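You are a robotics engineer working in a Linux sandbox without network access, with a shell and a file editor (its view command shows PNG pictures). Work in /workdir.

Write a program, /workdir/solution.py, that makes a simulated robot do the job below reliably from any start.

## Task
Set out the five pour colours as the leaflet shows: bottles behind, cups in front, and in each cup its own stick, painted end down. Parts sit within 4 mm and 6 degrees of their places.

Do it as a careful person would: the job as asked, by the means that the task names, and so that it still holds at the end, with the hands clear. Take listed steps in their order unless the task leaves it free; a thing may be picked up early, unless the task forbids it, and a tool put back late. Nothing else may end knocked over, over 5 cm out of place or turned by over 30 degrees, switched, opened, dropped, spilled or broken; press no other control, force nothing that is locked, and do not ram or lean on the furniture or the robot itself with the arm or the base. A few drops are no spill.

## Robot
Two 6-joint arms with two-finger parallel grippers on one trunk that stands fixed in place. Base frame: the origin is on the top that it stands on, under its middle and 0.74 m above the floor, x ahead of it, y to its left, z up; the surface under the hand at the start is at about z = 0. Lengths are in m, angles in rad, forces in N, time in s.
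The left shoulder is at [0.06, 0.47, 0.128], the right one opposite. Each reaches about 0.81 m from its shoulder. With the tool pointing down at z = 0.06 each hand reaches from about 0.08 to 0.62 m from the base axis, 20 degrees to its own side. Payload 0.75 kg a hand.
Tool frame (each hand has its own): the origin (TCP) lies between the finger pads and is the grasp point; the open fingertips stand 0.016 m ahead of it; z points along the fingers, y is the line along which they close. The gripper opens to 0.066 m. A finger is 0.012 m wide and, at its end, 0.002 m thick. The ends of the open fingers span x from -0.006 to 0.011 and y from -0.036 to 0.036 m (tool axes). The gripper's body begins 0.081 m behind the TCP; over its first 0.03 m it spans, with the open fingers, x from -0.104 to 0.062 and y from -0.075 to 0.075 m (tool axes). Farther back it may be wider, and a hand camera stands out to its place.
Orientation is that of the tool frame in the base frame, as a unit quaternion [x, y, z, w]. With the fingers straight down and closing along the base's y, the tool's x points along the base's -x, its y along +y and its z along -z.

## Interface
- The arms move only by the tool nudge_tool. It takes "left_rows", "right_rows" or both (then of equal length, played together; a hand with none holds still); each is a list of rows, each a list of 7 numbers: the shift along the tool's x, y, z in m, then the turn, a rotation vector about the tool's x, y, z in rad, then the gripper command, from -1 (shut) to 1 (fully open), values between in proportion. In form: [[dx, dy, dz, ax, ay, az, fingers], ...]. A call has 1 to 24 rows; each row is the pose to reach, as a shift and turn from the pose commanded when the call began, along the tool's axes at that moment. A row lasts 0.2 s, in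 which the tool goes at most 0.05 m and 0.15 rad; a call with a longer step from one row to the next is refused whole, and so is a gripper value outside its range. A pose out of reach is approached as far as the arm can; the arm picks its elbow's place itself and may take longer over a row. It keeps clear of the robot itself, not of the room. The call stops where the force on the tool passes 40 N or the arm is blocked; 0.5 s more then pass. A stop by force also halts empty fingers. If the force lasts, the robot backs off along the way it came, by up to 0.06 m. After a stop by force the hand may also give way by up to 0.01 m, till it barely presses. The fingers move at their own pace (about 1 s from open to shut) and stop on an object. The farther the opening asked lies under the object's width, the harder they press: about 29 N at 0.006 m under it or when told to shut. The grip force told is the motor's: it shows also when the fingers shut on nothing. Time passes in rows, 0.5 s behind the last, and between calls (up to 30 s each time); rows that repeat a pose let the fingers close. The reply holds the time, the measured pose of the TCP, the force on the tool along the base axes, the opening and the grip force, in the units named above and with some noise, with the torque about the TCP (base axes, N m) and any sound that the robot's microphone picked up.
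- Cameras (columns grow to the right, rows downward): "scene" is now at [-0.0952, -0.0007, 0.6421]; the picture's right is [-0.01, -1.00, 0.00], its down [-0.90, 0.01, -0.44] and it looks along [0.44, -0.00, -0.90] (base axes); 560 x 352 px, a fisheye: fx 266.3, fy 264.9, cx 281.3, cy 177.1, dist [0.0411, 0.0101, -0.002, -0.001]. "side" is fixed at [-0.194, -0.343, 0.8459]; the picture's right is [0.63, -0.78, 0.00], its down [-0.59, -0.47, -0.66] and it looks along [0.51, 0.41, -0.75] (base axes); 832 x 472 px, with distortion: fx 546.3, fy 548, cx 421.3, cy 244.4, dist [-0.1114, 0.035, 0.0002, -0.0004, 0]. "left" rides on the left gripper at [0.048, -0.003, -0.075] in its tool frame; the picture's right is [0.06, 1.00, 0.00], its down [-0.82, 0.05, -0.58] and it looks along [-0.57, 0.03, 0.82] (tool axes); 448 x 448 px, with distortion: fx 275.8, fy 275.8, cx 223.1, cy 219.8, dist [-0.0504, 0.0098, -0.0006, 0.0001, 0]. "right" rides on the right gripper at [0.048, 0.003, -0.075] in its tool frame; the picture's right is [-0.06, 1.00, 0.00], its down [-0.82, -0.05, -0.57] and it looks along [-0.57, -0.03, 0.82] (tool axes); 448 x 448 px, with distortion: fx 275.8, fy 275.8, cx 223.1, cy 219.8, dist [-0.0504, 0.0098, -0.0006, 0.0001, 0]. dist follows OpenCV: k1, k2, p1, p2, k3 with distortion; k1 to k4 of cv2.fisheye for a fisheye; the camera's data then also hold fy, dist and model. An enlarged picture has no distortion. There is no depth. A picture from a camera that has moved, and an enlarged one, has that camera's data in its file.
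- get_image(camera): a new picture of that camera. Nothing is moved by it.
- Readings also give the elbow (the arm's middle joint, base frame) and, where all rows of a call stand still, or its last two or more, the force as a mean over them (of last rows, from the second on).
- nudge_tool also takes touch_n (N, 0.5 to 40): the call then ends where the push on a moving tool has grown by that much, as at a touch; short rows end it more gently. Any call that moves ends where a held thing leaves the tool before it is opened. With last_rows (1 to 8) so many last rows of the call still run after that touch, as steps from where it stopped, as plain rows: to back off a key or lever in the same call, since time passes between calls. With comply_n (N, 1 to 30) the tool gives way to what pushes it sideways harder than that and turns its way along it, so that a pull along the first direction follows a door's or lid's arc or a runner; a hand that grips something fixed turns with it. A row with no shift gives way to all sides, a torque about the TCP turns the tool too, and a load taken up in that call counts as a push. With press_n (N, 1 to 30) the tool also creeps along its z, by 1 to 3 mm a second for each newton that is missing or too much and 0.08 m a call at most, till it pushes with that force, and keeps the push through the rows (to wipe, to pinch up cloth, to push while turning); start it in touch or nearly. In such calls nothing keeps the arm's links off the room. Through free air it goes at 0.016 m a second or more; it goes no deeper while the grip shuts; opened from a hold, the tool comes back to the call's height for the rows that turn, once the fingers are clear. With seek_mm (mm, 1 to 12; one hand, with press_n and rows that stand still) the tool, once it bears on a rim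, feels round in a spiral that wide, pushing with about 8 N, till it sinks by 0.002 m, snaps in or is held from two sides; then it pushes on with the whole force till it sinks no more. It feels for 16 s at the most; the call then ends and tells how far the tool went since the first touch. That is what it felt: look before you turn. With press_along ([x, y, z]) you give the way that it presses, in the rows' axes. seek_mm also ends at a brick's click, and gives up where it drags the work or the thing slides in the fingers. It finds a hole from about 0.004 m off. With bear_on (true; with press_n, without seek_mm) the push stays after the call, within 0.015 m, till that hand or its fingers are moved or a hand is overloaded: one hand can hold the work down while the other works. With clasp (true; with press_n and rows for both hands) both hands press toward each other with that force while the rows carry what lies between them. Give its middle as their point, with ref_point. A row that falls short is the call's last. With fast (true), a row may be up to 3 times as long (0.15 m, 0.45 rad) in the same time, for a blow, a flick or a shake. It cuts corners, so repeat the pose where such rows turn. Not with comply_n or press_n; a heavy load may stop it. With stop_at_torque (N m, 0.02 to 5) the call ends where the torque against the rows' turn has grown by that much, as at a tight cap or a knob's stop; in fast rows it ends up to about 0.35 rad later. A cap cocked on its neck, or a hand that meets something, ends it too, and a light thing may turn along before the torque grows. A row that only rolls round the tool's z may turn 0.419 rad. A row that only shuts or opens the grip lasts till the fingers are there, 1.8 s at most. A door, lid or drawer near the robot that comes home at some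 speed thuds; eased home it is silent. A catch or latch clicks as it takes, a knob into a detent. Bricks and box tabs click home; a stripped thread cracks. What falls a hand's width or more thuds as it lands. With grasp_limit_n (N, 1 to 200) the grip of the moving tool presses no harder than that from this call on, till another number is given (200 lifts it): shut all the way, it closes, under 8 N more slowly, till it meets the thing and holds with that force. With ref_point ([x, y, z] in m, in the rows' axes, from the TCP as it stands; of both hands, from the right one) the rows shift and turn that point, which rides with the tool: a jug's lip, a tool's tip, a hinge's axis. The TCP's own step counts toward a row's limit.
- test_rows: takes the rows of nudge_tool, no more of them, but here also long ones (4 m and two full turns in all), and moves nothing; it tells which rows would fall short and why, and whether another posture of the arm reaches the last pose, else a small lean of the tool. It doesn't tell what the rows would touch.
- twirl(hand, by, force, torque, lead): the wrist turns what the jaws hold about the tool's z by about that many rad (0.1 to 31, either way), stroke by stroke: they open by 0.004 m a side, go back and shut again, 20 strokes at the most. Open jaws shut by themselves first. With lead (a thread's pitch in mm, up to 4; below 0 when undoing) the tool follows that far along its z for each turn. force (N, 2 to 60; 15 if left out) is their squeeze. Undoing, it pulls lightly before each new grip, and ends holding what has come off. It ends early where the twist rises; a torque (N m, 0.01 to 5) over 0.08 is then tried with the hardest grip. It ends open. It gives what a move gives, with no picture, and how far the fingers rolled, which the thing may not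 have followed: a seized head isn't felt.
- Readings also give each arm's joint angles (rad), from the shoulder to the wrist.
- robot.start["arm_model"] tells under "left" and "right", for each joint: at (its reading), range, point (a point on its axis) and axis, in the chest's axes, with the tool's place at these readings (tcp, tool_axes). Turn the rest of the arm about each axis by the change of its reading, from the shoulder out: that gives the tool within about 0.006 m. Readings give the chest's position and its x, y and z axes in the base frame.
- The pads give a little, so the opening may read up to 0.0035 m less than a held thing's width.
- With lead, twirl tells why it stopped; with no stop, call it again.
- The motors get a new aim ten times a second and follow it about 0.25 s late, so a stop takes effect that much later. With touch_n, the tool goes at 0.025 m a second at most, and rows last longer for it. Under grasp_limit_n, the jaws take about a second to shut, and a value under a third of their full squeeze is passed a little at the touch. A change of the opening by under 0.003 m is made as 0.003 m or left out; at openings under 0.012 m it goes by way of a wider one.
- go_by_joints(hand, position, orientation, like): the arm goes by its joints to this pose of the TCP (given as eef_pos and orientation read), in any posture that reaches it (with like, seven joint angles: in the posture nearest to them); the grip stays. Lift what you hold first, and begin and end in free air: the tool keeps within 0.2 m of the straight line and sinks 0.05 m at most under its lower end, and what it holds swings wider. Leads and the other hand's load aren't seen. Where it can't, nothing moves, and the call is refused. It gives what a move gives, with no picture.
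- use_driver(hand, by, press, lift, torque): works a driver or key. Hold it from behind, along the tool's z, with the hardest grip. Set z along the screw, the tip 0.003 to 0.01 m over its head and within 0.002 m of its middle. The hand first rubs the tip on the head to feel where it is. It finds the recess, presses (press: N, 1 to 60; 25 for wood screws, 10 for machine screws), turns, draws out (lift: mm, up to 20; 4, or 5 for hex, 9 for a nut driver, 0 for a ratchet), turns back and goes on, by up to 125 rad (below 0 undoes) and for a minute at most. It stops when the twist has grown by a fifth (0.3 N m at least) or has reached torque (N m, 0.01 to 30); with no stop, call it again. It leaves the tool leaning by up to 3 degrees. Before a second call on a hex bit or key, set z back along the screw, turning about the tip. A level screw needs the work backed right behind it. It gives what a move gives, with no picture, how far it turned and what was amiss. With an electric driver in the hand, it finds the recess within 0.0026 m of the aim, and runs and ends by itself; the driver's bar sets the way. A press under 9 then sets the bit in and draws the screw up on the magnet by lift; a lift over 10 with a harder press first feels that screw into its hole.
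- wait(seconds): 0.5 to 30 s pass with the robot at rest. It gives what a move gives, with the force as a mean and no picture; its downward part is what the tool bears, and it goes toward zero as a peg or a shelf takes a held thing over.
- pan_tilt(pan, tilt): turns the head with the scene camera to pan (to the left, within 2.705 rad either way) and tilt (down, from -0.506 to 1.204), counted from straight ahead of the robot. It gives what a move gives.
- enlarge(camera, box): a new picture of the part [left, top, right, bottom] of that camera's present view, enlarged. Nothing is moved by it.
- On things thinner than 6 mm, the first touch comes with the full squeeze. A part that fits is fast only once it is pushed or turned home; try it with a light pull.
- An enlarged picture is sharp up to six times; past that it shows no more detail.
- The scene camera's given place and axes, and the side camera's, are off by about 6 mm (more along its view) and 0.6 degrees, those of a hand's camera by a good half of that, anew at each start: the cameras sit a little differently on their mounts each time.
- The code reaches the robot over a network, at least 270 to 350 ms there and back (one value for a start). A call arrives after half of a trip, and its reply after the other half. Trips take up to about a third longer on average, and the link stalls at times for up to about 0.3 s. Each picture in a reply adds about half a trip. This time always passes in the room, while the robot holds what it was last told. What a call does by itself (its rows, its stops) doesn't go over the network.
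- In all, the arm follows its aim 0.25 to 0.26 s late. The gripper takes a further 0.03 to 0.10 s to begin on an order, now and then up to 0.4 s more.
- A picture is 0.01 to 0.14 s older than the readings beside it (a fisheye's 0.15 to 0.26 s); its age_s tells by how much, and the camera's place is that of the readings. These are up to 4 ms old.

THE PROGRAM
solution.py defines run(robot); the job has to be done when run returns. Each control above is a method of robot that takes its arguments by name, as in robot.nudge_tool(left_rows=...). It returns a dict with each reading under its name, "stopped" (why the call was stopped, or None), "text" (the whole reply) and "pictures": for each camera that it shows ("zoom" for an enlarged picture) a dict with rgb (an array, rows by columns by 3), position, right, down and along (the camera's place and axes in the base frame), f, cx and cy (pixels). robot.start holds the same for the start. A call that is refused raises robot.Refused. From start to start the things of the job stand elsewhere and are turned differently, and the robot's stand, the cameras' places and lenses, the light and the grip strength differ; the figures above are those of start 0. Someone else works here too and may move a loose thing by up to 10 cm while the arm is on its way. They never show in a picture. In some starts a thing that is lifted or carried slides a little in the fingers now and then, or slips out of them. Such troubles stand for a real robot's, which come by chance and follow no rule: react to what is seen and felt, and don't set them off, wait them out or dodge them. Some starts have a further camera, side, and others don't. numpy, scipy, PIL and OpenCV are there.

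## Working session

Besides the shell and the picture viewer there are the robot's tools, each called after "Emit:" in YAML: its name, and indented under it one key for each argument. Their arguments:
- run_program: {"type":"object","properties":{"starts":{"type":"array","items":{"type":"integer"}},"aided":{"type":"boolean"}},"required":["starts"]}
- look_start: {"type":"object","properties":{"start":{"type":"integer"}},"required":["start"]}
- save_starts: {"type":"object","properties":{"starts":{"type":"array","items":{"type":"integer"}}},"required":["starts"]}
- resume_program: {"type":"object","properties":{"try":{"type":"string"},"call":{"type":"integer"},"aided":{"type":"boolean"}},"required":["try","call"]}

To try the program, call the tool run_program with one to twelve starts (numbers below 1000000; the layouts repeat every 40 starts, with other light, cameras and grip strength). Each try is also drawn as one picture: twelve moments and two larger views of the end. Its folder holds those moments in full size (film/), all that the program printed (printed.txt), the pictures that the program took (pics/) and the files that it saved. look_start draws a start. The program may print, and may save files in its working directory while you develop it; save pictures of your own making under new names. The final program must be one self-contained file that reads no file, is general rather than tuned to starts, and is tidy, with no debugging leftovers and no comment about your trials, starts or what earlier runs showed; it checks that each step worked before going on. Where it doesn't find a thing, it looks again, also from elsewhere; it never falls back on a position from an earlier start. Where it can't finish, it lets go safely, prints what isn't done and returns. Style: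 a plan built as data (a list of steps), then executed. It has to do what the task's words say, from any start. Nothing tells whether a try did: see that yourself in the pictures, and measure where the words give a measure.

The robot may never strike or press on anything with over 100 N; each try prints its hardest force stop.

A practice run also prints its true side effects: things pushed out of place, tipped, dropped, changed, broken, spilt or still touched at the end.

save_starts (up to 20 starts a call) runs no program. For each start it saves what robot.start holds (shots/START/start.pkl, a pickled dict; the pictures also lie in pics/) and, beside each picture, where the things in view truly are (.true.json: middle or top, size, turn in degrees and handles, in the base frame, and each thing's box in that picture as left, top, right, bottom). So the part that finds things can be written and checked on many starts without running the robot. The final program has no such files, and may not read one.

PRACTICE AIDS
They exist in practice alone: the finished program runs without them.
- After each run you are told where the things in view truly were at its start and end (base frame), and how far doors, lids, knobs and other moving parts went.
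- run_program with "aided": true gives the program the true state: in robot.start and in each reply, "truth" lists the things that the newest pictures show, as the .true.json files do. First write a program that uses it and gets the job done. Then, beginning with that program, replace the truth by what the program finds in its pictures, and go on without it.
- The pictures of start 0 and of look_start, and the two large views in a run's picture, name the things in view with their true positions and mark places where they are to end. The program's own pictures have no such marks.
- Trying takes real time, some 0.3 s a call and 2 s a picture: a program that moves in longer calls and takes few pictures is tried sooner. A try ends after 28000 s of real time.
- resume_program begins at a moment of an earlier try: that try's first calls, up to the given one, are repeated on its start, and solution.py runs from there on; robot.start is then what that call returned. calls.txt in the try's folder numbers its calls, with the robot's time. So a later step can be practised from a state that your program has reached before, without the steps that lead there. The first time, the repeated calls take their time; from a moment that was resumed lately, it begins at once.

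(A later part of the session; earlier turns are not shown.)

```bash
cd /workdir/dev; ls; wc -l src/*; cat build.py; cat exp4.py; cat dbg.py
```

```text
__pycache__
a1.py
a2.py
a3.py
a4.py
a5.py
a6.py
b1.py
b2.py
b3.py
b4.py
b5.py
ba.py
base0.py
build.py
c1.py
dbg.py
exp1.py
exp2.py
exp3.py
exp4.py
fits.pkl
fol.py
hold.py
hold2.py
hold3.py
hs.py
hs2.py
ic.py
ic2.py
ic3.py
k0.py
lo.py
m.png
m2.png
m_bottle.png
m_cup.png
mont.py
off.py
only.py
rh.py
rh2.py
rh3.py
s1.txt
s2.txt
se.py
se2.py
se3.py
shape.py
sim.py
sl.py
sol.py
src
stats.py
t1.py
tr.py
u.py
v0.py
  173 src/10_base.py
  246 src/20_view.py
  196 src/30_shapes.py
   87 src/40_kinematics.py
  178 src/50_arm.py
  290 src/60_finding.py
  173 src/70_planning.py
  387 src/80_job.py
 1730 total
import glob,sys,os
D='/workdir/dev/'
def source(upto='99'):
    return '\n\n'.join(open(f).read().rstrip('\n')+'\n' for f in sorted(glob.glob(D+'src/*.py')) if os.path.basename(f)[:2]<=upto)
if __name__=='__main__':
    s=source(); open(D+'sol.py','w').write(s)
    if len(sys.argv)>1 and sys.argv[1]=='final': open('/workdir/solution.py','w').write(s)
    elif len(sys.argv)>1: open('/workdir/solution.py','w').write(s+'\n\n'+''.join(open(D+a+'.py').read()+'\n' for a in sys.argv[1:]))
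def run(robot):
    robot=Spy(robot); job=Job(robot); job.prepare(); job.park(*job.arms); st=job.scene.things['stick','berry']; arm=job.arms[1]
    def text(): return [l for l in DEV['reply']['text'].split('\n') if not l.startswith(('left', 'right', 'chest', 'head', 'clock'))]
    try:
      for tilt,mode in[(90,'press'),(90,'touch'),(75,'press'),(65,'press'),(55,'press'),(65,'touch')]:
        st.T=None; job.locate()
        if st.T is None: break
        how=LYING['stick']._replace(height=.06,tilts=(tilt,-tilt),depth=.026)
        c=transfer([arm],st,how,st.T,None,job.scene.solids(st)); say('TRY',tilt,mode,c.cost,versus(st,st.T))
        if c.cost==np.inf: continue
        job.approach(arm,st.T,c); st.T=job.scene.measure(arm.look(),st,st.T,.012); T=st.T; tool=T@c.grasp
        arm.glide(tool@pose(-Z*.04),tool); arm.settle(tool,tool[:3,2],.002)
        tip=lambda: apply(arm.T,[[-.006,0,.016],[.011,0,.016]])[:,2].min()*1e3
        say('tip',tip())
        try:
            if mode=='press':
                down=(arm.command[:3,:3].T@-Z).tolist()
                arm.send([arm.command]*6,press_n=3,press_along=down); say('pressed',tip(),force(arm),text())
                arm.opening=0; arm.send([arm.command]*7,grasp_limit_n=20); say('shut',tip(),force(arm),arm.width,text())
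            else:
                try: arm.send(shifted(arm.command,np.outer(np.arange(1,9)*.002,-Z)),touch_n=5)
                except Trouble: pass
                say('touched',tip(),force(arm),text()); arm.set_fingers(0,grasp_limit_n=20); say('shut',tip(),force(arm),arm.width,text())
            hold=inv(arm.T)@T
            arm.send([shifted(arm.command,.02*Z),shifted(arm.command,.05*Z)]); arm.anchored=False; say('lifted',tip(),arm.width)
            arm.load,arm.hold,arm.how,st.T=st,centred(hold),how,None
            arm.glide(shifted(arm.T,.01*Z)); job.look_at_load(arm); arm.look(); say('truth',DEV['truth']['stick','berry'])
            arm.glide(shifted(tool,.002*Z)); job.release(arm)
        except Trouble as t: job.recover()
    except Exception: say(traceback.format_exc())
    pickle.dump(REC,open('rec.pkl','wb'))
# ---- development recorder
import pickle, time, traceback, os, sys
np.set_printoptions(precision=1, suppress=True, linewidth=200)
LOG = open('log.txt', 'w'); REC = []; DEV = dict(calls=0, pic=0, truth={}, job=None, clock=0, t0=time.time())
def say(*a):
    print('%d/%.0fs' % (DEV['calls'], DEV['clock']), *a, file=LOG, flush=True)
class Spy:
    def __init__(s, r):
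        s.r = r; s.start = dict(r.start); s.Refused = r.Refused
        if r.start.get('clock', 0) > 1:
            s.start = dict(r.wait(seconds=0.5)); s.start['pictures'] = {c: r.get_image(camera=c)['pictures'][c] for c in ('left', 'right')}
        s.take(s.start)
    def take(s, reply):
        DEV['clock'] = reply.get('clock', DEV['clock'])
        t = reply.get('truth')
        if t is not None:
            t = t['things'] if isinstance(t, dict) and 'things' in t else t
            for x in t:
                n = x['name']; c = [c for c in PAINTS if c in n.split()]; k = [k for k in ('bottle', 'cup', 'stick') if k in n]
                DEV['truth'][(k[0], c[0]) if c else n] = dict(x, call=DEV['calls'])
            DEV.setdefault('first', dict(DEV['truth']))
    def __getattr__(s, name):
        def call(**k):
            DEV['calls'] += 1
            try: reply = getattr(s.r, name)(**k)
            except s.r.Refused as e:
                say('REFUSED', name, e); raise
            s.take(reply)
            for p in reply.get('pictures', {}).values(): p['call'] = DEV['calls']; DEV['last'] = p
            if reply.get('stopped') or 'out of reach' in reply.get('text', '') or 'sound' in reply.get('text', '').lower() or 'heard' in reply.get('text', '').lower(): say('REPLY', name, 'STOPPED', reply.get('stopped'), [l for l in reply['text'].split('\n') if not l.startswith(('left_', 'right_', 'chest', 'head', 'clock'))][:6].__repr__()[:500])
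            DEV['reply'] = reply
            return reply
        return call
def to_mine():
    f = DEV.get('first', {}).get(('stick', 'teal'))
    if f is None or DEV['job'].scene.tray is None: return None
    return DEV['job'].scene.tray @ inv(pose([0.2965, 0.15 + round((f['centre'][1] - 0.037) / 0.05) * 0.05, 0]))
def versus(thing, T):
    t = DEV['truth'].get((thing.kind, thing.colour)); C = to_mine()
    if t is None or C is None or T is None: return ''
    h = dict(bottle=.052, cup=.035, stick=.057)[thing.kind]
    return 'err %s tilt %.1f/%s%s' % ((apply(T, Z * h) - apply(C, t['centre'])) * 1e3, np.degrees(lean_of(T)), t['tilt'], '' if t['call'] == DEV['calls'] else ' (old %d)' % t['call'])
_vinit = View.__init__
def vinit(s, picture, *a, **k):
    _vinit(s, picture, *a, **k); s.picture = picture
View.__init__ = vinit
_fit = fit_outline
def fit_outline(view, outline, T, frame, spread, solids=(), reaches=(3, 2, 1.5)):
    f = _fit(view, outline, T, frame, spread, solids, reaches)
    who = getattr(outline, '__self__', None); name = outline.__name__ if who is None else who.kind + '_' + who.colour
    im = cv2.resize(np.asarray(view.picture['rgb'])[:, :, ::-1], None, fx=2, fy=2, interpolation=cv2.INTER_CUBIC).copy()
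    for TT, col in ((T, (0, 0, 255)), (f.T, (0, 255, 0))):
        for u in project_outline(view, outline, TT, solids)[1]: cv2.circle(im, (int(u[0] * 2 + 1), int(u[1] * 2 + 1)), 1, col, -1)
    os.makedirs('fits', exist_ok=True); cv2.imwrite('fits/%03d_%s.jpg' % (view.picture.get('call', 0), name), im, [1, 85])
    say('   fit', name, f.matched, '%.2f' % f.share, 'moved', offset(T, f.T) * 1e3, versus(who, f.T) if who else '')
    return f
def keep(kind, view, **k):
    REC.append(dict(kind=kind, picture=view.picture, T=view.T.copy(), white=view.white, truth={a: dict(b) for a, b in DEV['truth'].items()}, C=to_mine(), tray=DEV['job'].scene.tray,
                    things={a: b.T for a, b in DEV['job'].scene.things.items()}, rack=DEV['job'].scene.rack, card=DEV['job'].scene.card, **k))
def wrap_method(cls, name, before=None, after=None):
    f = getattr(cls, name, None)
    if f is None: return
    def g(s, *a, **k):
        if before: before(s, *a, **k)
        r = f(s, *a, **k)
        if after: after(r, s, *a, **k)
        return r
    setattr(cls, name, g)
def force(a): return np.array(DEV['reply'].get(a.side + '_ft_force', [0, 0, 0]))
wrap_method(Arm, 'glide', after=lambda r, s, *T, **k: say('      glide', s.side[0], offset(s.T, T[-1]) * 1e3, 'F', force(s), 'w %.1f' % (s.width * 1e3)))
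wrap_method(Arm, 'settle', after=lambda r, s, T, *a, **k: say('      settle', s.side[0], offset(s.T, T) * 1e3, 'F', force(s), 'w %.1f' % (s.width * 1e3)))
wrap_method(Scene, 'measure_in_cup', after=lambda r, s, t: say('   INCUP', t, None if r is None else (r[:3, 3] - s.things['cup', t.colour].T[:3, 3]) * 1e3, versus(t, r), DEV['truth'].get(('stick', t.colour), {}).get('yaw')))
wrap_method(Arm, 'set_fingers', after=lambda r, s, *a, **k: say('   fingers', s.side, '%.1f' % (s.width * 1e3), DEV['reply'].get(s.side + '_grip_force'), force(s)))
def _lb(s, view, *a): DEV['before'] = s.T; keep('learn', view, side=s.side, q=s.q, mount=s.mount, tool=s.T)
wrap_method(Arm, 'learn', _lb, lambda r, s, *a: say('   learn', s.side, r, offset(DEV['before'], s.T) * 1e3, (s.faults * 1e3).round().astype(int).tolist()))
def _look(r, s):
    keep('look', r, side=s.side, q=s.q, mount=s.mount, tool=s.T, load=s.load and (s.load.kind, s.load.colour), hold=s.hold, width=s.width, reading=s.reading)
wrap_method(Arm, 'look', after=_look)
wrap_method(Head, 'zoom', after=lambda r, s, *a: keep('zoom', r, arms=[dict(T=x.T, q=x.q, load=x.load and (x.load.kind, x.load.colour), hold=x.hold, width=x.width) for x in DEV['job'].arms]))
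wrap_method(Job, '__init__', before=lambda s, r: DEV.update(job=s))
wrap_method(Job, 'travel', after=lambda r, s, arm, T, *a: say('   travel', arm.side, arm.T[:3, 3] * 1e3, 'miss', offset(arm.T, T) * 1e3))
wrap_method(Job, 'carry_out', lambda s, st: s.is_done(st) or say('STEP', st, 'real %.0f' % (time.time() - DEV['t0'])))
wrap_method(Job, 'pick', lambda s, t, c: say(' PICK', c.arm.side, t, 'tilt %.0f cost %.1f' % (np.degrees(np.arctan2(-c.grasp[2, 0], -c.grasp[2, 2])), c.cost), t.T[:3, 3] * 1e3, versus(t, t.T)))
wrap_method(Job, 'place', lambda s, arm, g, *a: say(' PLACE', arm.side, arm.load, g.T[:3, 3] * 1e3))
wrap_method(Job, 'hand_over', lambda s, arm, *a: say(' HANDOVER', arm.side))
def _hb(s, arm, *a): DEV['hold'] = arm.hold
wrap_method(Job, 'look_at_load', _hb, lambda r, s, arm, *a: say('   hold', r, offset(DEV['hold'], arm.hold) * 1e3))
wrap_method(Scene, 'survey', after=lambda r, s: [say(s.order, s.tray[:3, 3] * 1e3)] + [say('  ', t, versus(t, t.T) if t.T is not None else None) for t in s.things.values()])
wrap_method(Scene, 'review', after=lambda r, s, *a: r and say('  REVIEW', [(str(t), versus(t, t.T)) for t in r]))
wrap_method(Job, 'locate', after=lambda r, s: say('  LOCATE lost', [str(t) for t in s.lost()]))
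wrap_method(Job, 'recover', after=lambda r, s: say('  RECOVERED', [str(a.load) for a in s.arms]))
_tinit = Trouble.__init__
def tinit(s, *a):
    _tinit(s, *a); say('TROUBLE', *a)
Trouble.__init__ = tinit
_run = run
def _shut(s, arm):
    for i in range(2):
        arm.set_fingers(0, grasp_limit_n=20); arm.set_fingers(FULL_OPEN if i else 0.026)
if os.path.exists('/workdir/dev/shut.txt'): wrap_method(Job, 'calibrate', _shut)
def run(robot):
    try: _run(Spy(robot))
    except Exception:
        say(traceback.format_exc()); print(traceback.format_exc()[-500:])
    say('END real %.0f' % (time.time() - DEV['t0'])); print('calls', DEV['calls'], 'real %.0f' % (time.time() - DEV['t0']))
    pickle.dump(REC, open('rec.pkl', 'wb'))
# ---- state snapshots for resume_program: /workdir/dev/resume.txt names a state file
def _dump(s, st):
    d = dict(arms=[{k: ([tuple(x) for x in v] if k == 'sightings' else v) for k, v in vars(a).items() if k not in ('robot', 'load', 'how')} for a in s.arms],
             scene={k: v for k, v in vars(s.scene).items() if k not in ('head', 'things')}, things={k: t.T for k, t in s.scene.things.items()},
             mount=s.head.mount, first=DEV.get('first'), truth=DEV['truth'], calls=DEV['calls'])
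    os.makedirs('states', exist_ok=True); pickle.dump(d, open('states/%03d_%s_%s.pkl' % (DEV['calls'], st.kind, st.colour), 'wb'))
wrap_method(Job, 'carry_out', _dump)
_prepare = Job.prepare
def prepare(s):
    f = '/workdir/dev/resume.txt'
    if DEV['clock'] < 1 or not os.path.exists(f): return _prepare(s)
    d = pickle.load(open(open(f).read().strip(), 'rb'))
    for a, x in zip(s.arms, d['arms']): vars(a).update(x, anchored=False, mishaps=[]); a.note(s.robot.start); a.sightings = [Sighting(*y) for y in a.sightings]
    vars(s.scene).update(d['scene']); s.head.mount = d['mount']; DEV['calls'] = d['calls']
    if d['first']: DEV['first'] = d['first']; DEV['truth'] = d['truth']
    for k, T in d['things'].items(): s.scene.things[k].T = T
    s.head.look()
    return True
Job.prepare = prepare
```

```bash
cd /workdir/dev; cat src/10_base* src/20_view* src/30_shapes*
```

```text
"""Sets out the five pour colours on the tray as the leaflet shows: bottles, then cups, then sticks.

The head camera finds the tray, the leaflet and the things. The tray's rings then serve as a
calibration target for both arms, and every grasp and set-down is aimed by the hand's own camera.
What one arm cannot bring to its place is passed to the other: bottles and cups by way of the
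table, sticks from hand to hand.
"""
import heapq
import itertools
from collections import namedtuple

import cv2
import numpy as np
from scipy.optimize import least_squares, linear_sum_assignment
from scipy.spatial.distance import cdist
from scipy.spatial.transform import Rotation

# A paint's tints as hue (degrees), its tolerance and least saturation; the two channels whose contrast shows it.
Paint = namedtuple("Paint", "tints channels")
PAINTS = {
    "copper": Paint([(13, 9, 0.26)], (0, 1)),
    "teal": Paint([(190, 22, 0.22)], (1, 0)),
    "violet": Paint([(261, 22, 0.22)], (2, 1)),
    "berry": Paint([(338, 14, 0.30)], (0, 1)),
    "gold": Paint([(38, 6, 0.57), (28, 7, 0.86)], (1, 2)),
}

# The tray: x to the back, y to the left, origin on the table under its middle.
PITCH, BOARD_TOP, BOARD_HALF = 0.08, 0.012, (0.067, 0.205)
Ring = namedtuple("Ring", "x inner outer top")
RINGS = {"bottle": Ring(0.036, 0.0185, 0.0218, 0.040), "cup": Ring(-0.036, 0.0251, 0.0285, 0.034)}

# The things: origin at the foot, z along the axis; a stick's x is the normal of its face.
BOTTLE_R, BOTTLE_H, BOTTLE_HEEL, SHOULDER = 0.016, 0.104, 0.002, 0.0793
LABEL_FROM, LABEL_TO, CAP_R, CAP_FROM = 0.009, 0.0507, 0.013, 0.0842
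CUP_FOOT_R, CUP_TOP_R, CUP_RIM_R, CUP_BEAD, CUP_H, CUP_PAINT = 0.020, 0.028, 0.0295, 0.0011, 0.0693, 0.052
STICK_L, STICK_W, STICK_T, STICK_PAINT = 0.114, 0.014, 0.002, 0.062
PAINT_LEVELS = {"bottle": (0.008, 0.065), "cup": (0.028,), "stick": (0.03, 0.045)}
STICK_FOOT_Z, STICK_REST, STICK_LEAN = 0.0044, np.array([0, 0.0222, CUP_H]), np.radians(26)
RACK_TOP, RACK_FLOOR, RACK_HALF = 0.030, 0.006, (0.022, 0.105)

# The gripper, in tool axes: the middle of a pad, and the corners that the hand's camera sees of an open finger.
FULL_OPEN, PAD_X = 0.066, 0.003
FINGER_CORNERS = [(0.0083, 0.033, 0.017), (-0.0018, 0.033, 0.017), (0.0109, 0.045, -0.001), (-0.0137, 0.036, -0.019)]
FINGER_SLICES = [0.017, 0.007, -0.005, -0.019, -0.037, -0.058, -0.08]
GRIPPER_BOXES = [((-0.023, -0.077, -0.105), (0.023, 0.077, -0.077)), ((-0.042, -0.026, -0.14), (0.029, 0.026, -0.083)),
                 ((-0.113, -0.026, -0.14), (-0.04, 0.026, -0.087)), ((0.022, -0.015, -0.093), (0.064, 0.015, -0.067))]

# The leaflet: origin in the middle of its foot edge. Its pictures show the five places from left to right,
# between the given spots (to the left, up the card).
CARD_HALF, CARD_LENGTH, CARD_LEAN = 0.21, 0.302, np.radians(29.5)
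CARD_PLAN = ((-0.0742, 0.047), (-0.1962, 0.0885))
CARD_ROWS = [((-0.0885, 0.059), (-0.1835, 0.059)), ((-0.0885, 0.213), (-0.176, 0.2005)),
             ((0.0395, 0.221), (-0.0475, 0.208)), ((0.044, 0.076), (-0.042, 0.063))]

X, Y, Z = np.eye(3)


class Trouble(Exception):
    """A step did not work out; the message says what was seen or felt."""


# ---------------------------------------------------------------- geometry

def turn(vector):
    return cv2.Rodrigues(np.asarray(vector, float))[0]


def turn_of(R):
    return Rotation.from_matrix(R).as_rotvec()


def about(axis, angles):
    """Rotations about one axis by any number of angles."""
    K, angles = np.cross(np.eye(3), axis), np.asarray(angles, float)[..., None, None]
    return np.eye(3) + np.sin(angles) * K + (1 - np.cos(angles)) * (K @ K)


def pose(position=(0, 0, 0), R=np.eye(3)):
    T = np.zeros(np.broadcast_shapes(np.shape(position)[:-1], R.shape[:-2]) + (4, 4))
    T[..., :3, :3], T[..., :3, 3], T[..., 3, 3] = R, position, 1
    return T


def inv(T):
    return np.linalg.inv(T)


def apply(T, points):
    """One pose applied to any array of points, or many poses to a list of points."""
    moved = np.asarray(points, float) @ np.swapaxes(T[..., :3, :3], -1, -2)
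    return moved + (T[:3, 3] if T.ndim == 2 else T[..., None, :3, 3])


def shifted(T, shift):
    return pose(T[..., :3, 3] + shift, T[..., :3, :3])


def twist(six):
    return pose(six[:3], turn(six[3:]))


def offset(A, B):
    """The shift and the turn, in base axes, that lead from pose A to pose B."""
    return np.concatenate([B[..., :3, 3] - A[..., :3, 3], turn_of((B @ inv(A))[..., :3, :3])], -1)


def between(A, B, share):
    d = offset(A, B) * share
    return pose(A[:3, 3] + d[:3], turn(d[3:]) @ A[:3, :3])


def norm(v):
    return np.linalg.norm(v, axis=-1)


def unit(v):
    return v / (norm(v)[..., None] + 1e-12)


def wrap(angle):
    return (angle + np.pi) % (2 * np.pi) - np.pi


def swing(a, b):
    """The least rotation that takes direction a to direction b."""
    axis = np.cross(a, b)
    return turn(unit(axis) * np.arctan2(norm(axis), np.dot(a, b)))


def lean_of(T):
    return np.arccos(np.clip(T[..., 2, 2], -1, 1))


def grid(*axes):
    return np.stack(np.meshgrid(*axes, indexing="ij"), -1).reshape(-1, len(axes))


def steps(half, step):
    n = int(np.ceil(half / step - 1e-9))
    return np.arange(-n, n + 1) * step


def circle(z, radius, n=24):
    a = np.arange(n) * 2 * np.pi / n
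    return np.stack([radius * np.cos(a), radius * np.sin(a), np.full(n, z)], 1)


Solid = namedtuple("Solid", "T half radius")


def box(T, centre, half):
    return Solid(T @ pose(centre), np.array(half), 0.0)


def cylinder(T, low, high, radius):
    return Solid(T @ pose([0, 0, (low + high) / 2]), np.array([0, 0, (high - low) / 2]), radius)


def distance(points, solids):
    """Signed distance of points to the nearest solid, for distances up to 0.1 m."""
    flat = points.reshape(-1, 3).astype(np.float32)
    nearest = np.full(len(flat), 0.1, np.float32)
    low, high = flat.min(0), flat.max(0)
    for T, half, radius in solids:
        if norm(np.clip(T[:3, 3], low, high) - T[:3, 3]) > norm(half) + radius + 0.1:
            continue
        T, half = T.astype(np.float32), half.astype(np.float32)
        x, y, z = np.abs(T[:3, :3].T @ (flat - T[:3, 3]).T) - half[:, None]
        across = np.hypot(np.maximum(x, 0), np.maximum(y, 0)) + np.minimum(np.maximum(x, y), 0) - radius
        outside = np.hypot(np.maximum(across, 0), np.maximum(z, 0))
        nearest = np.minimum(nearest, outside + np.minimum(np.maximum(across, z), 0))
    return nearest.reshape(points.shape[:-1])
# ---------------------------------------------------------------- pictures

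def sample(image, uv):
    flat = uv.reshape(-1, 2).astype(np.float32)
    padded = np.concatenate([flat, np.zeros((1024 - len(flat) % 1024, 2), np.float32)]).reshape(-1, 1024, 2)
    values = cv2.remap(image, padded, None, cv2.INTER_LINEAR, borderMode=cv2.BORDER_REPLICATE)
    return values.reshape((-1,) + image.shape[2:])[:len(flat)].reshape(uv.shape[:-1] + image.shape[2:])


def ramp(value, middle, width):
    return np.clip(0.5 + (value - middle) / width, 0, 1)


def camera_pose(picture):
    u, _, vt = np.linalg.svd(np.array([picture["right"], picture["down"], picture["along"]], float).T)
    return pose(picture["position"], u @ vt)


class View:
    """A picture with its lens and pose, white-balanced so that the table is grey 1."""

    def __init__(self, picture, T, white=None):
        self.T = T
        self.f = np.array([picture["f"], picture.get("fy", picture["f"])], float)
        self.c = np.array([picture["cx"], picture["cy"]], float)
        self.lens, self.k = picture.get("model"), picture.get("dist")
        raw = np.asarray(picture["rgb"], np.float32)
        self.size = np.array(raw.shape[1::-1])
        self.white = self.table_colour(raw, white)
        self.rgb = raw / self.white
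        self.maps = {}

    @property
    def eye(self):
        return self.T[:3, 3]

    def table_colour(self, raw, otherwise):
        uv = grid(np.arange(4, self.size[0], 8), np.arange(4, self.size[1], 8))
        ray = self.ray(uv)
        spot = self.eye - ray * self.eye[2] / np.minimum(ray[:, 2:], -1e-3)
        colours = raw[uv[:, 1], uv[:, 0]]
        grey = (colours.max(1) > 90) & (colours.min(1) > 0.76 * colours.max(1))
        table = grey & (abs(spot[:, 0] - 0.3) < 0.27) & (abs(spot[:, 1]) < 0.6)
        if table.sum() > 200:
            return np.median(colours[table], 0)
        if otherwise is not None:
            return otherwise
        return np.median(colours[grey] if grey.any() else colours + 1, 0)

    def bend(self, xy):
        r2, k = (xy ** 2).sum(-1, keepdims=True), self.k
        if self.lens == "fisheye":
            r = np.sqrt(r2) + 1e-12
            t = np.arctan(r)
            return xy / r * t * (1 + k[0] * t ** 2 + k[1] * t ** 4 + k[2] * t ** 6 + k[3] * t ** 8)
        if self.lens is None:
            return xy
        r2, x, y = np.minimum(r2, 3), xy[..., :1], xy[..., 1:]
        skew = [2 * k[2] * x * y + k[3] * (r2 + 2 * x * x), k[2] * (r2 + 2 * y * y) + 2 * k[3] * x * y]
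        return xy * (1 + k[0] * r2 + k[1] * r2 ** 2 + k[4] * r2 ** 3) + np.concatenate(skew, -1)

    def px(self, points):
        local = (np.asarray(points, float) - self.eye) @ self.T[:3, :3]
        return self.bend(local[..., :2] / np.maximum(local[..., 2:], 2e-3)) * self.f + self.c

    def ray(self, uv):
        bent = (np.asarray(uv, float) - self.c) / self.f
        xy = bent
        for _ in range(12 if self.lens else 0):
            xy = xy + bent - self.bend(xy)
        return np.concatenate([xy, np.ones_like(xy[..., :1])], -1) @ self.T[:3, :3].T

    def on_level(self, uv, z):
        ray = self.ray(uv)
        return self.eye + ray * (z - self.eye[2]) / np.minimum(ray[..., 2:], -1e-3)

    def holds(self, uv, margin=3):
        return ((uv >= margin) & (uv <= self.size - 1 - margin)).all(-1)

    def scale(self, point):
        """Pixels to the metre at that point."""
        return self.f[0] / max((point - self.eye) @ self.T[:3, 2], 0.03)

    def map(self, name):
        if name not in self.maps:
            self.maps[name] = self.make_map(name)
        return self.maps[name]

    def make_map(self, name):
        if name == "soft":
            return cv2.GaussianBlur(self.rgb, (0, 0), 0.7)
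        soft = self.map("soft")
        if name == "hsv":
            return cv2.cvtColor(soft, cv2.COLOR_RGB2HSV)
        if name == "light":
            return np.log((soft.min(2) + soft.mean(2)) / 2 + 0.13)
        if name == "any":
            return np.log(soft + 0.13) * 0.6
        if name == "dim":
            return -self.map("light")
        if name == "shade":
            return -np.minimum(soft.max(2), 0.7)
        if name == "warm":
            return (soft[..., 0] - soft[..., 2]) / (soft[..., 0] + soft[..., 2] + 0.1)
        if name == "robot":
            dark = (soft.max(2) < 0.42) & (np.ptp(soft, axis=2) < 0.06)
            dark = cv2.morphologyEx(dark.astype(np.float32), cv2.MORPH_OPEN, np.ones((3, 3)))
            return cv2.dilate(cv2.morphologyEx(dark, cv2.MORPH_CLOSE, np.ones((7, 7))), np.ones((5, 5)))
        high, low = PAINTS[name].channels
        return (soft[..., high] - soft[..., low]) / (soft[..., high] + soft[..., low] + 0.1)

    def tint(self, hue, tolerance, least):
        h, s, v = self.map("hsv").transpose(2, 0, 1)
        near = 1 - ramp(abs((h - hue + 180) % 360 - 180), tolerance, 4)
        return near * ramp(s, least, 0.1) * ramp(s * v, 0.07, 0.04)

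    def paint(self, colour):
        """How surely each pixel shows that paint."""
        if ("paint", colour) not in self.maps:
            self.maps["paint", colour] = np.max([self.tint(*tint) for tint in PAINTS[colour].tints], 0)
        return self.maps["paint", colour]

    def ridges(self, width):
        """Bright bands up to that many pixels wide."""
        size = int(2 * width + 5) | 1
        kernel = cv2.getStructuringElement(cv2.MORPH_ELLIPSE, (size, size))
        return np.minimum(cv2.morphologyEx(self.map("light"), cv2.MORPH_TOPHAT, kernel), 0.3) * (1 - self.map("robot"))


# ---------------------------------------------------------------- fitting outlines to edges

# Points of an outline, its direction there, and the way across it in which the named map falls.
Edge = namedtuple("Edge", "points along across map")


class Fit(namedtuple("Fit", "T information matched visible")):
    @property
    def share(self):
        return self.matched / max(self.visible, 1)


def hoop(z, radius, name, across, eye=None, side=0, n=48):
    """A circle round the axis; across is (outward, upward); side keeps the near (1) or far (-1) part."""
    points = circle(z, radius, n)
    outward = circle(0, 1, n)
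    keep = np.ones(n, bool) if not side else side * (outward @ eye - radius) > 0
    return Edge(points[keep], np.cross(Z, outward)[keep], (across[0] * outward + across[1] * Z)[keep], name)


def bead(z, radius, thickness, eye):
    """Both borders of a round-edged rim as seen from the eye."""
    middle = hoop(z, radius, "any", (1, 0))
    across = unit(np.cross(middle.along, eye - middle.points))
    return [middle._replace(points=middle.points + side * thickness * across, across=side * across) for side in (-1, 1)]


def line(start, end, across, name, n=10):
    points = np.linspace(start, end, n)
    return Edge(points, np.tile(unit(points[-1] - points[0]), (n, 1)), np.tile(across, (n, 1)), name)


def thickened(edge, thickness, eye):
    """The edge of a plate that is thick along x, moved to the face on which it bounds the plate as seen from the eye."""
    behind = np.sign(((eye - edge.points) * edge.across).sum(1) * eye[0])
    return edge._replace(points=edge.points - np.outer(behind, X) * thickness / 2)


def flanks(low, high, name, eye, n=10):
    """The two lines that bound a cone from (z, radius) low to high, as seen from the eye."""
    slope = (high[1] - low[1]) / (high[0] - low[0])
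    cosine = (low[1] + slope * (eye[2] - low[0])) / max(norm(eye[:2]), 1e-6)
    if abs(cosine) > 0.9:
        return []
    outward = [turn(Z * (np.arctan2(eye[1], eye[0]) + side * np.arccos(cosine))) @ X for side in (-1, 1)]
    return [line(o * low[1] + Z * low[0], o * high[1] + Z * high[0], o, name, n) for o in outward]


def unblocked(points, eye, solids):
    if not solids or not len(points):
        return np.ones(len(points), bool)
    way = eye - points
    along = np.minimum(np.geomspace(0.004, 0.2, 26), 0.8 * norm(way)[:, None])
    return distance(points[:, None] + along[..., None] * unit(way)[:, None], solids).min(1) > 0


def project_outline(view, outline, T, solids):
    """The outline's visible points: model points, pixels, image normals and the names of their maps."""
    edges = outline(apply(inv(T), view.eye))
    points, along, across = (np.concatenate([edge[i] for edge in edges]) for i in range(3))
    names = np.concatenate([[edge.map] * len(edge.points) for edge in edges])
    uv = view.px(apply(T, points))
    normal = unit(view.px(apply(T, points + 1e-4 * along)) - uv)[:, ::-1] * [1, -1]
    normal *= np.sign(((view.px(apply(T, points + 1e-4 * across)) - uv) * normal).sum(1, keepdims=True))
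    seen = view.holds(uv, 4) & ((sample(view.map("robot"), uv) < 0.2) | np.isin(names, ["any", "dim", "shade"]))
    seen[seen] = unblocked(apply(T, points[seen]), view.eye, solids)
    return points[seen], uv[seen], normal[seen], names[seen]


def fall(view, names, uv, normal, span=0.6):
    """How fast each point's map falls along its normal; uv may hold several places for each point."""
    rate = np.zeros(uv.shape[:-1])
    for name in set(names):
        own = names == name
        step = normal[own, None] * span
        change = sample(view.map(name), uv[own] - step) - sample(view.map(name), uv[own] + step)
        rate[own] = norm(change) if name == "any" else change
    return rate * view.holds(uv)


def snap(view, outline, guesses, solids=(), span=0.6):
    """The guess at which the outline best lies on edges; the middle one is taken to show what is in sight."""
    points, _, normal, names = project_outline(view, outline, guesses[len(guesses) // 2], solids)
    if len(points) < 8:
        return guesses[len(guesses) // 2]
    uv = view.px(apply(guesses, points)).swapaxes(0, 1)
    return guesses[np.clip(fall(view, names, uv, normal, span), -0.03 * span, 0.1 * span).sum(0).argmax()]


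def fit_outline(view, outline, T, frame, spread, solids=(), reaches=(3, 2, 1.5)):
    """Moves the outline onto the picture's edges; spread is the prior's, as shift and turn about frame."""
    start, six, prior = T, np.zeros(6), np.diag(1 / np.square(spread))
    for reach in reaches:
        points, uv, normal, names = project_outline(view, outline, T, solids)
        if len(points) < 8:
            return Fit(T, prior, 0, len(points))
        across = steps(reach + 0.25, 0.25)
        places = uv[:, None] + across[:, None] * normal[:, None]
        beside = normal[:, None, ::-1] * [1, -1]
        rate = sum(fall(view, names, places + side * beside, normal) for side in (-1, 0, 1)) / 3
        peak = rate[:, 1:-1].argmax(1) + 1
        before, top, after = (rate[np.arange(len(peak)), peak + i] for i in (-1, 0, 1))
        found = uv + normal * (across[peak] + (before - after) / (8 * (before - 2 * top + after) - 1e-9))[:, None]
        strength = np.clip(top / 0.05, 0, 1) ** 2 * (top > 0.012) * (top >= before) * (top >= after)
        found[strength == 0] = uv[strength == 0]

        def miss(motion):
            return ((view.px(apply(frame @ twist(motion) @ inv(frame) @ start, points)) - found) * normal).sum(1)

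        for _ in range(4):
            misses = miss(six)
            J = np.stack([(miss(six + d) - misses) / 1e-6 for d in np.eye(6) * 1e-6], 1)
            weight = strength / (1 + (3 * misses / reach) ** 2) * min(1, 40 / (strength.sum() + 1e-6)) / 0.3 ** 2
            information = J.T @ (weight[:, None] * J) + prior
            six = six - np.linalg.solve(information, J.T @ (weight * misses) + prior @ six)
        T = frame @ twist(six) @ inv(frame) @ start
    return Fit(T, information, int(((abs(miss(six)) < 0.9) & (strength > 0)).sum()), len(points))
# ---------------------------------------------------------------- shapes

def socket_centre(kind, column):
    """In the tray's axes; column 0 is the leftmost."""
    return np.array([RINGS[kind].x, (2 - column) * PITCH, BOARD_TOP])


def tray_outline(_eye):
    edges = []
    for (kind, ring), column in itertools.product(RINGS.items(), range(5)):
        for radius, way in ((ring.inner, -1), (ring.outer, 1)):
            edge = hoop(ring.top - BOARD_TOP, radius, "light", (way, 0), n=36)
            edges.append(edge._replace(points=edge.points + socket_centre(kind, column)))
    return edges


def ring_middles():
    return np.concatenate([circle(ring.top - BOARD_TOP, (ring.inner + ring.outer) / 2, 14) + socket_centre(kind, column)
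                           for kind, ring in RINGS.items() for column in range(5)])


def tray_solids(tray):
    rings = [cylinder(tray @ pose(socket_centre(kind, column)), 0, ring.top - BOARD_TOP, ring.outer)
             for kind, ring in RINGS.items() for column in range(5)]
    return rings + [box(tray, Z * BOARD_TOP / 2, [*BOARD_HALF, BOARD_TOP / 2])]


def best_on_rings(view, guesses, rings):
    """The guess of the tray's pose that puts these points of its rings on bright bands."""
    width = 0.0035 * view.scale(guesses[len(guesses) // 2][:3, 3])
    bands = cv2.GaussianBlur(view.ridges(min(width, 9)), (0, 0), 2) - 0.05 * (1 - view.map("robot"))
    scores = []
    for part in np.array_split(guesses, len(guesses) // 2000 + 1):
        uv = view.px(apply(part, rings))
        scores.append((sample(bands, uv) * view.holds(uv)).sum(1))
    return guesses[np.concatenate(scores).argmax()]


def on_card(spots):
    spots = np.asarray(spots, float)
    return 0.004 * Z + spots[..., :1] * Y + spots[..., 1:] * (turn(Y * CARD_LEAN) @ Z)


def card_outline(_eye):
    edges = []
    for ((left, low), (right, high)), way in ((((CARD_HALF, 0.003), (-CARD_HALF, CARD_LENGTH)), 1), (CARD_PLAN, -1)):
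        corners = on_card([(left, low), (right, low), (right, high), (left, high)])
        for start, end in zip(corners, np.roll(corners, -1, 0)):
            outward = unit((start + end) / 2 - corners.mean(0))
            edges.append(line(start + (end - start) / 20, end - (end - start) / 20, way * outward, "light", 9))
    return edges


def card_solids(card):
    leaning = box(card @ pose(R=turn(Y * CARD_LEAN)), [0.03, 0, CARD_LENGTH / 2], [0.03, CARD_HALF, CARD_LENGTH / 2])
    return [leaning, box(card, [0.16, 0, 0.13], [0.04, CARD_HALF, 0.13])]


def finger_outline(_eye):
    """The edges round the open fingertips as the hand's camera sees them, in tool axes."""
    edges = []
    for side in (-1, 1):
        near, far, top, under = np.array(FINGER_CORNERS) * [1, side, 1]
        edges += [line(near + 0.1 * (top - near), top, X, "shade", 14),
                  line(near + 0.2 * (far - near), near + 0.8 * (far - near), -side * Y, "shade", 8),
                  line(far + 0.1 * (under - far), under, -side * Y, "shade", 14)]
    return edges


def cup_radius(z):
    return CUP_FOOT_R + (CUP_TOP_R - CUP_FOOT_R) * z / CUP_H


def leaning_stick(lean=STICK_LEAN):
    """A stick's pose in its cup as the leaflet draws it: resting on the rim to the left, face up."""
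    R = about(X, -lean) @ about(Z, np.pi / 2)
    return pose(STICK_REST - R[..., 2] / R[..., 2, 2:] * (CUP_H - STICK_FOOT_Z), R)


def stick_corners(low, high):
    return grid([-STICK_T / 2, STICK_T / 2], [-STICK_W / 2, STICK_W / 2], [low, high])


class Thing:
    """A bottle, cup or stick: its shape, its colour and where it was last seen."""

    def __init__(self, kind, colour):
        self.kind, self.colour, self.T = kind, colour, None

    def __str__(self):
        return f"the {self.colour} {self.kind}"

    def solids(self, T=None):
        T = self.T if T is None else T
        if self.kind == "bottle":
            return [cylinder(T, 0, CAP_FROM, BOTTLE_R), cylinder(T, CAP_FROM, BOTTLE_H, CAP_R)]
        if self.kind == "cup":
            return [cylinder(T, 0, CUP_H / 2, cup_radius(CUP_H / 2)), cylinder(T, CUP_H / 2, CUP_H, CUP_RIM_R)]
        return [box(T, [0, 0, STICK_L / 2], [STICK_T / 2, STICK_W / 2, STICK_L / 2])]

    def spheres(self):
        """Rows of centre and radius that fill the thing, in its own axes."""
        if self.kind == "stick":
            return grid([0], [-0.004, 0.004], np.linspace(0.003, STICK_L - 0.003, 15), [0.003])
        levels = ([(z, BOTTLE_R) for z in (0.005, 0.03, 0.055, 0.08)] if self.kind == "bottle"
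                  else [(z, cup_radius(z) + 0.001) for z in (0.005, 0.025, 0.045, 0.065)])
        return np.concatenate([np.c_[circle(z, r - 0.005, 8), np.full(8, 0.005)] for z, r in levels])

    def patches(self):
        """Convex parts from foot to top, each with 1 if painted, 0 if not, and None if it may be either."""
        def part(low, high):
            return np.concatenate([circle(*low, 16), circle(*high, 16)])

        if self.kind == "bottle":
            return [(part((0, BOTTLE_R), (LABEL_FROM, BOTTLE_R)), 1),
                    (part((LABEL_FROM, BOTTLE_R), (LABEL_TO, BOTTLE_R)), 0),
                    (part((LABEL_TO, BOTTLE_R), (SHOULDER, BOTTLE_R)), 1),
                    (part((CAP_FROM, CAP_R), (BOTTLE_H, CAP_R)), 0)]
        if self.kind == "cup":
            return [(part((0, CUP_FOOT_R), (CUP_PAINT, cup_radius(CUP_PAINT))), 1)]
        return [(stick_corners(0, RACK_TOP - RACK_FLOOR), None), (stick_corners(RACK_TOP - RACK_FLOOR, STICK_PAINT), 1)]

    def outline(self, eye):
        paint = self.colour
        if self.kind == "bottle":
            return [hoop(BOTTLE_HEEL, BOTTLE_R, paint, (0, -1), eye, 1),
                    hoop(LABEL_FROM, BOTTLE_R, "light", (0, -1), eye, 1),
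                    hoop(LABEL_TO, BOTTLE_R, "light", (0, 1), eye, 1),
                    hoop(SHOULDER, BOTTLE_R, paint, (1, 0), eye, -1),
                    hoop(CAP_FROM, CAP_R, paint, (0, 1), eye, 1),
                    hoop(BOTTLE_H - 0.0005, CAP_R, "dim", (1, 0), eye, -1),
                    *flanks((LABEL_FROM + 0.002, BOTTLE_R), (LABEL_TO - 0.002, BOTTLE_R), "warm", eye),
                    *flanks((LABEL_TO + 0.002, BOTTLE_R), (SHOULDER - 0.002, BOTTLE_R), paint, eye)]
        if self.kind == "cup":
            sides = flanks((0.004, cup_radius(0.004)), (0.04, cup_radius(0.04)), "any", eye, 5)
            foot = [hoop(0.001, CUP_FOOT_R, name, (1, 0), eye, 1) for name in (paint, "light") if sides]
            return bead(CUP_H, CUP_RIM_R - CUP_BEAD, CUP_BEAD, eye) + sides + foot
        edges = []
        for side in (-1, 1):
            y = side * STICK_W / 2
            edges += [line([0, y, 0.008], [0, y, STICK_PAINT - 0.008], side * Y, "any", 16),
                      line([0, y, STICK_PAINT + 0.008], [0, y, STICK_L - 0.008], side * Y, "any", 12)]
        outward = np.array([[0, np.cos(a), np.sin(a)] for a in np.linspace(0.4, np.pi - 0.4, 9)])
        top, tip = outward * STICK_W / 2 + Z * (STICK_L - STICK_W / 2), (Z - outward) * STICK_W / 2
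        edges += [Edge(top, np.cross(X, outward), outward, "any"), Edge(tip, np.cross(X, outward), -outward, "any")]
        return [thickened(edge, STICK_T, eye) for edge in edges]

    def lying(self):
        """Its pose when it lies on the table with its top toward x."""
        if self.kind == "cup":
            taper = np.arctan2(CUP_RIM_R - CUP_FOOT_R, CUP_H)
            return pose(Z * CUP_FOOT_R * np.cos(taper), turn(Y * (np.pi / 2 - taper)))
        return pose(Z * (BOTTLE_R if self.kind == "bottle" else STICK_T / 2), turn(Y * np.pi / 2))

    def own_blockers(self, T):
        """The cap hides part of a bottle's own outline."""
        return [cylinder(T, CAP_FROM + 0.002, BOTTLE_H - 0.001, CAP_R - 0.0005)] if self.kind == "bottle" else []


def silhouettes(view, solids):
    """0 in the pixels that these solids cover, else 1."""
    mask = np.ones(view.size[::-1], np.float32)
    for T, half, radius in solids:
        if 0.04 < (T[:3, 3] - view.eye) @ view.T[:3, 2]:
            shell = (grid(*np.c_[-half, half])[:, None] + circle(0, radius, 12)).reshape(-1, 3)
            hull = cv2.convexHull(view.px(apply(T, shell)).astype(np.float32))[:, 0]
            cv2.fillConvexPoly(mask, np.round(np.clip(hull, -4000, 4000)).astype(np.int32), 0.0)
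    return mask


def uncovered(view, solids, point):
    """Marks the pixels in which neither the robot nor one of these solids stands before that point."""
    nearer = [solid for solid in solids if norm(solid.T[:3, 3] - view.eye) < norm(point - view.eye)]
    return (1 - view.map("robot")) * silhouettes(view, nearer)


def likeness(view, thing, T, mask, paint=None):
    """Overlap (0 to 1) of the thing's paint, were it at T, with that paint in the picture; and the share in sight."""
    patches = thing.patches()[::1 if apply(inv(T), view.eye)[2] > 0.05 else -1]
    hulls = [(cv2.convexHull(view.px(apply(T, points)).astype(np.float32))[:, 0], kind) for points, kind in patches]
    corners = np.concatenate([hull for hull, _ in hulls])
    border = 0.008 * view.scale(T[:3, 3])
    low, high = np.floor(corners.min(0) - border).astype(int), np.ceil(corners.max(0) + border).astype(int)
    start, end = np.maximum(low, 0), np.minimum(high, view.size)
    if (end <= start).any() or (high - low).max() > 2 * view.size.max():
        return 0.0, 0.0
    drawn = np.zeros((high - low)[::-1], np.uint8)
    for hull, kind in hulls:
        cv2.fillConvexPoly(drawn, np.round((hull - low) * 16).astype(np.int32), 2 if kind is None else kind, shift=4)
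    whole = (drawn == 1).sum()
    drawn = drawn[start[1] - low[1]:end[1] - low[1], start[0] - low[0]:end[0] - low[0]]
    window = np.s_[start[1]:end[1], start[0]:end[0]]
    paint, painted = (view.paint(thing.colour) if paint is None else paint)[window], drawn == 1
    counts = (drawn < 2) * np.maximum(mask[window], paint)
    union = (counts * np.maximum(paint, painted)).sum()
    return (counts * paint * painted).sum() / (union + 0.1 * whole + 1), (counts * painted).sum() / (whole + 1)
```

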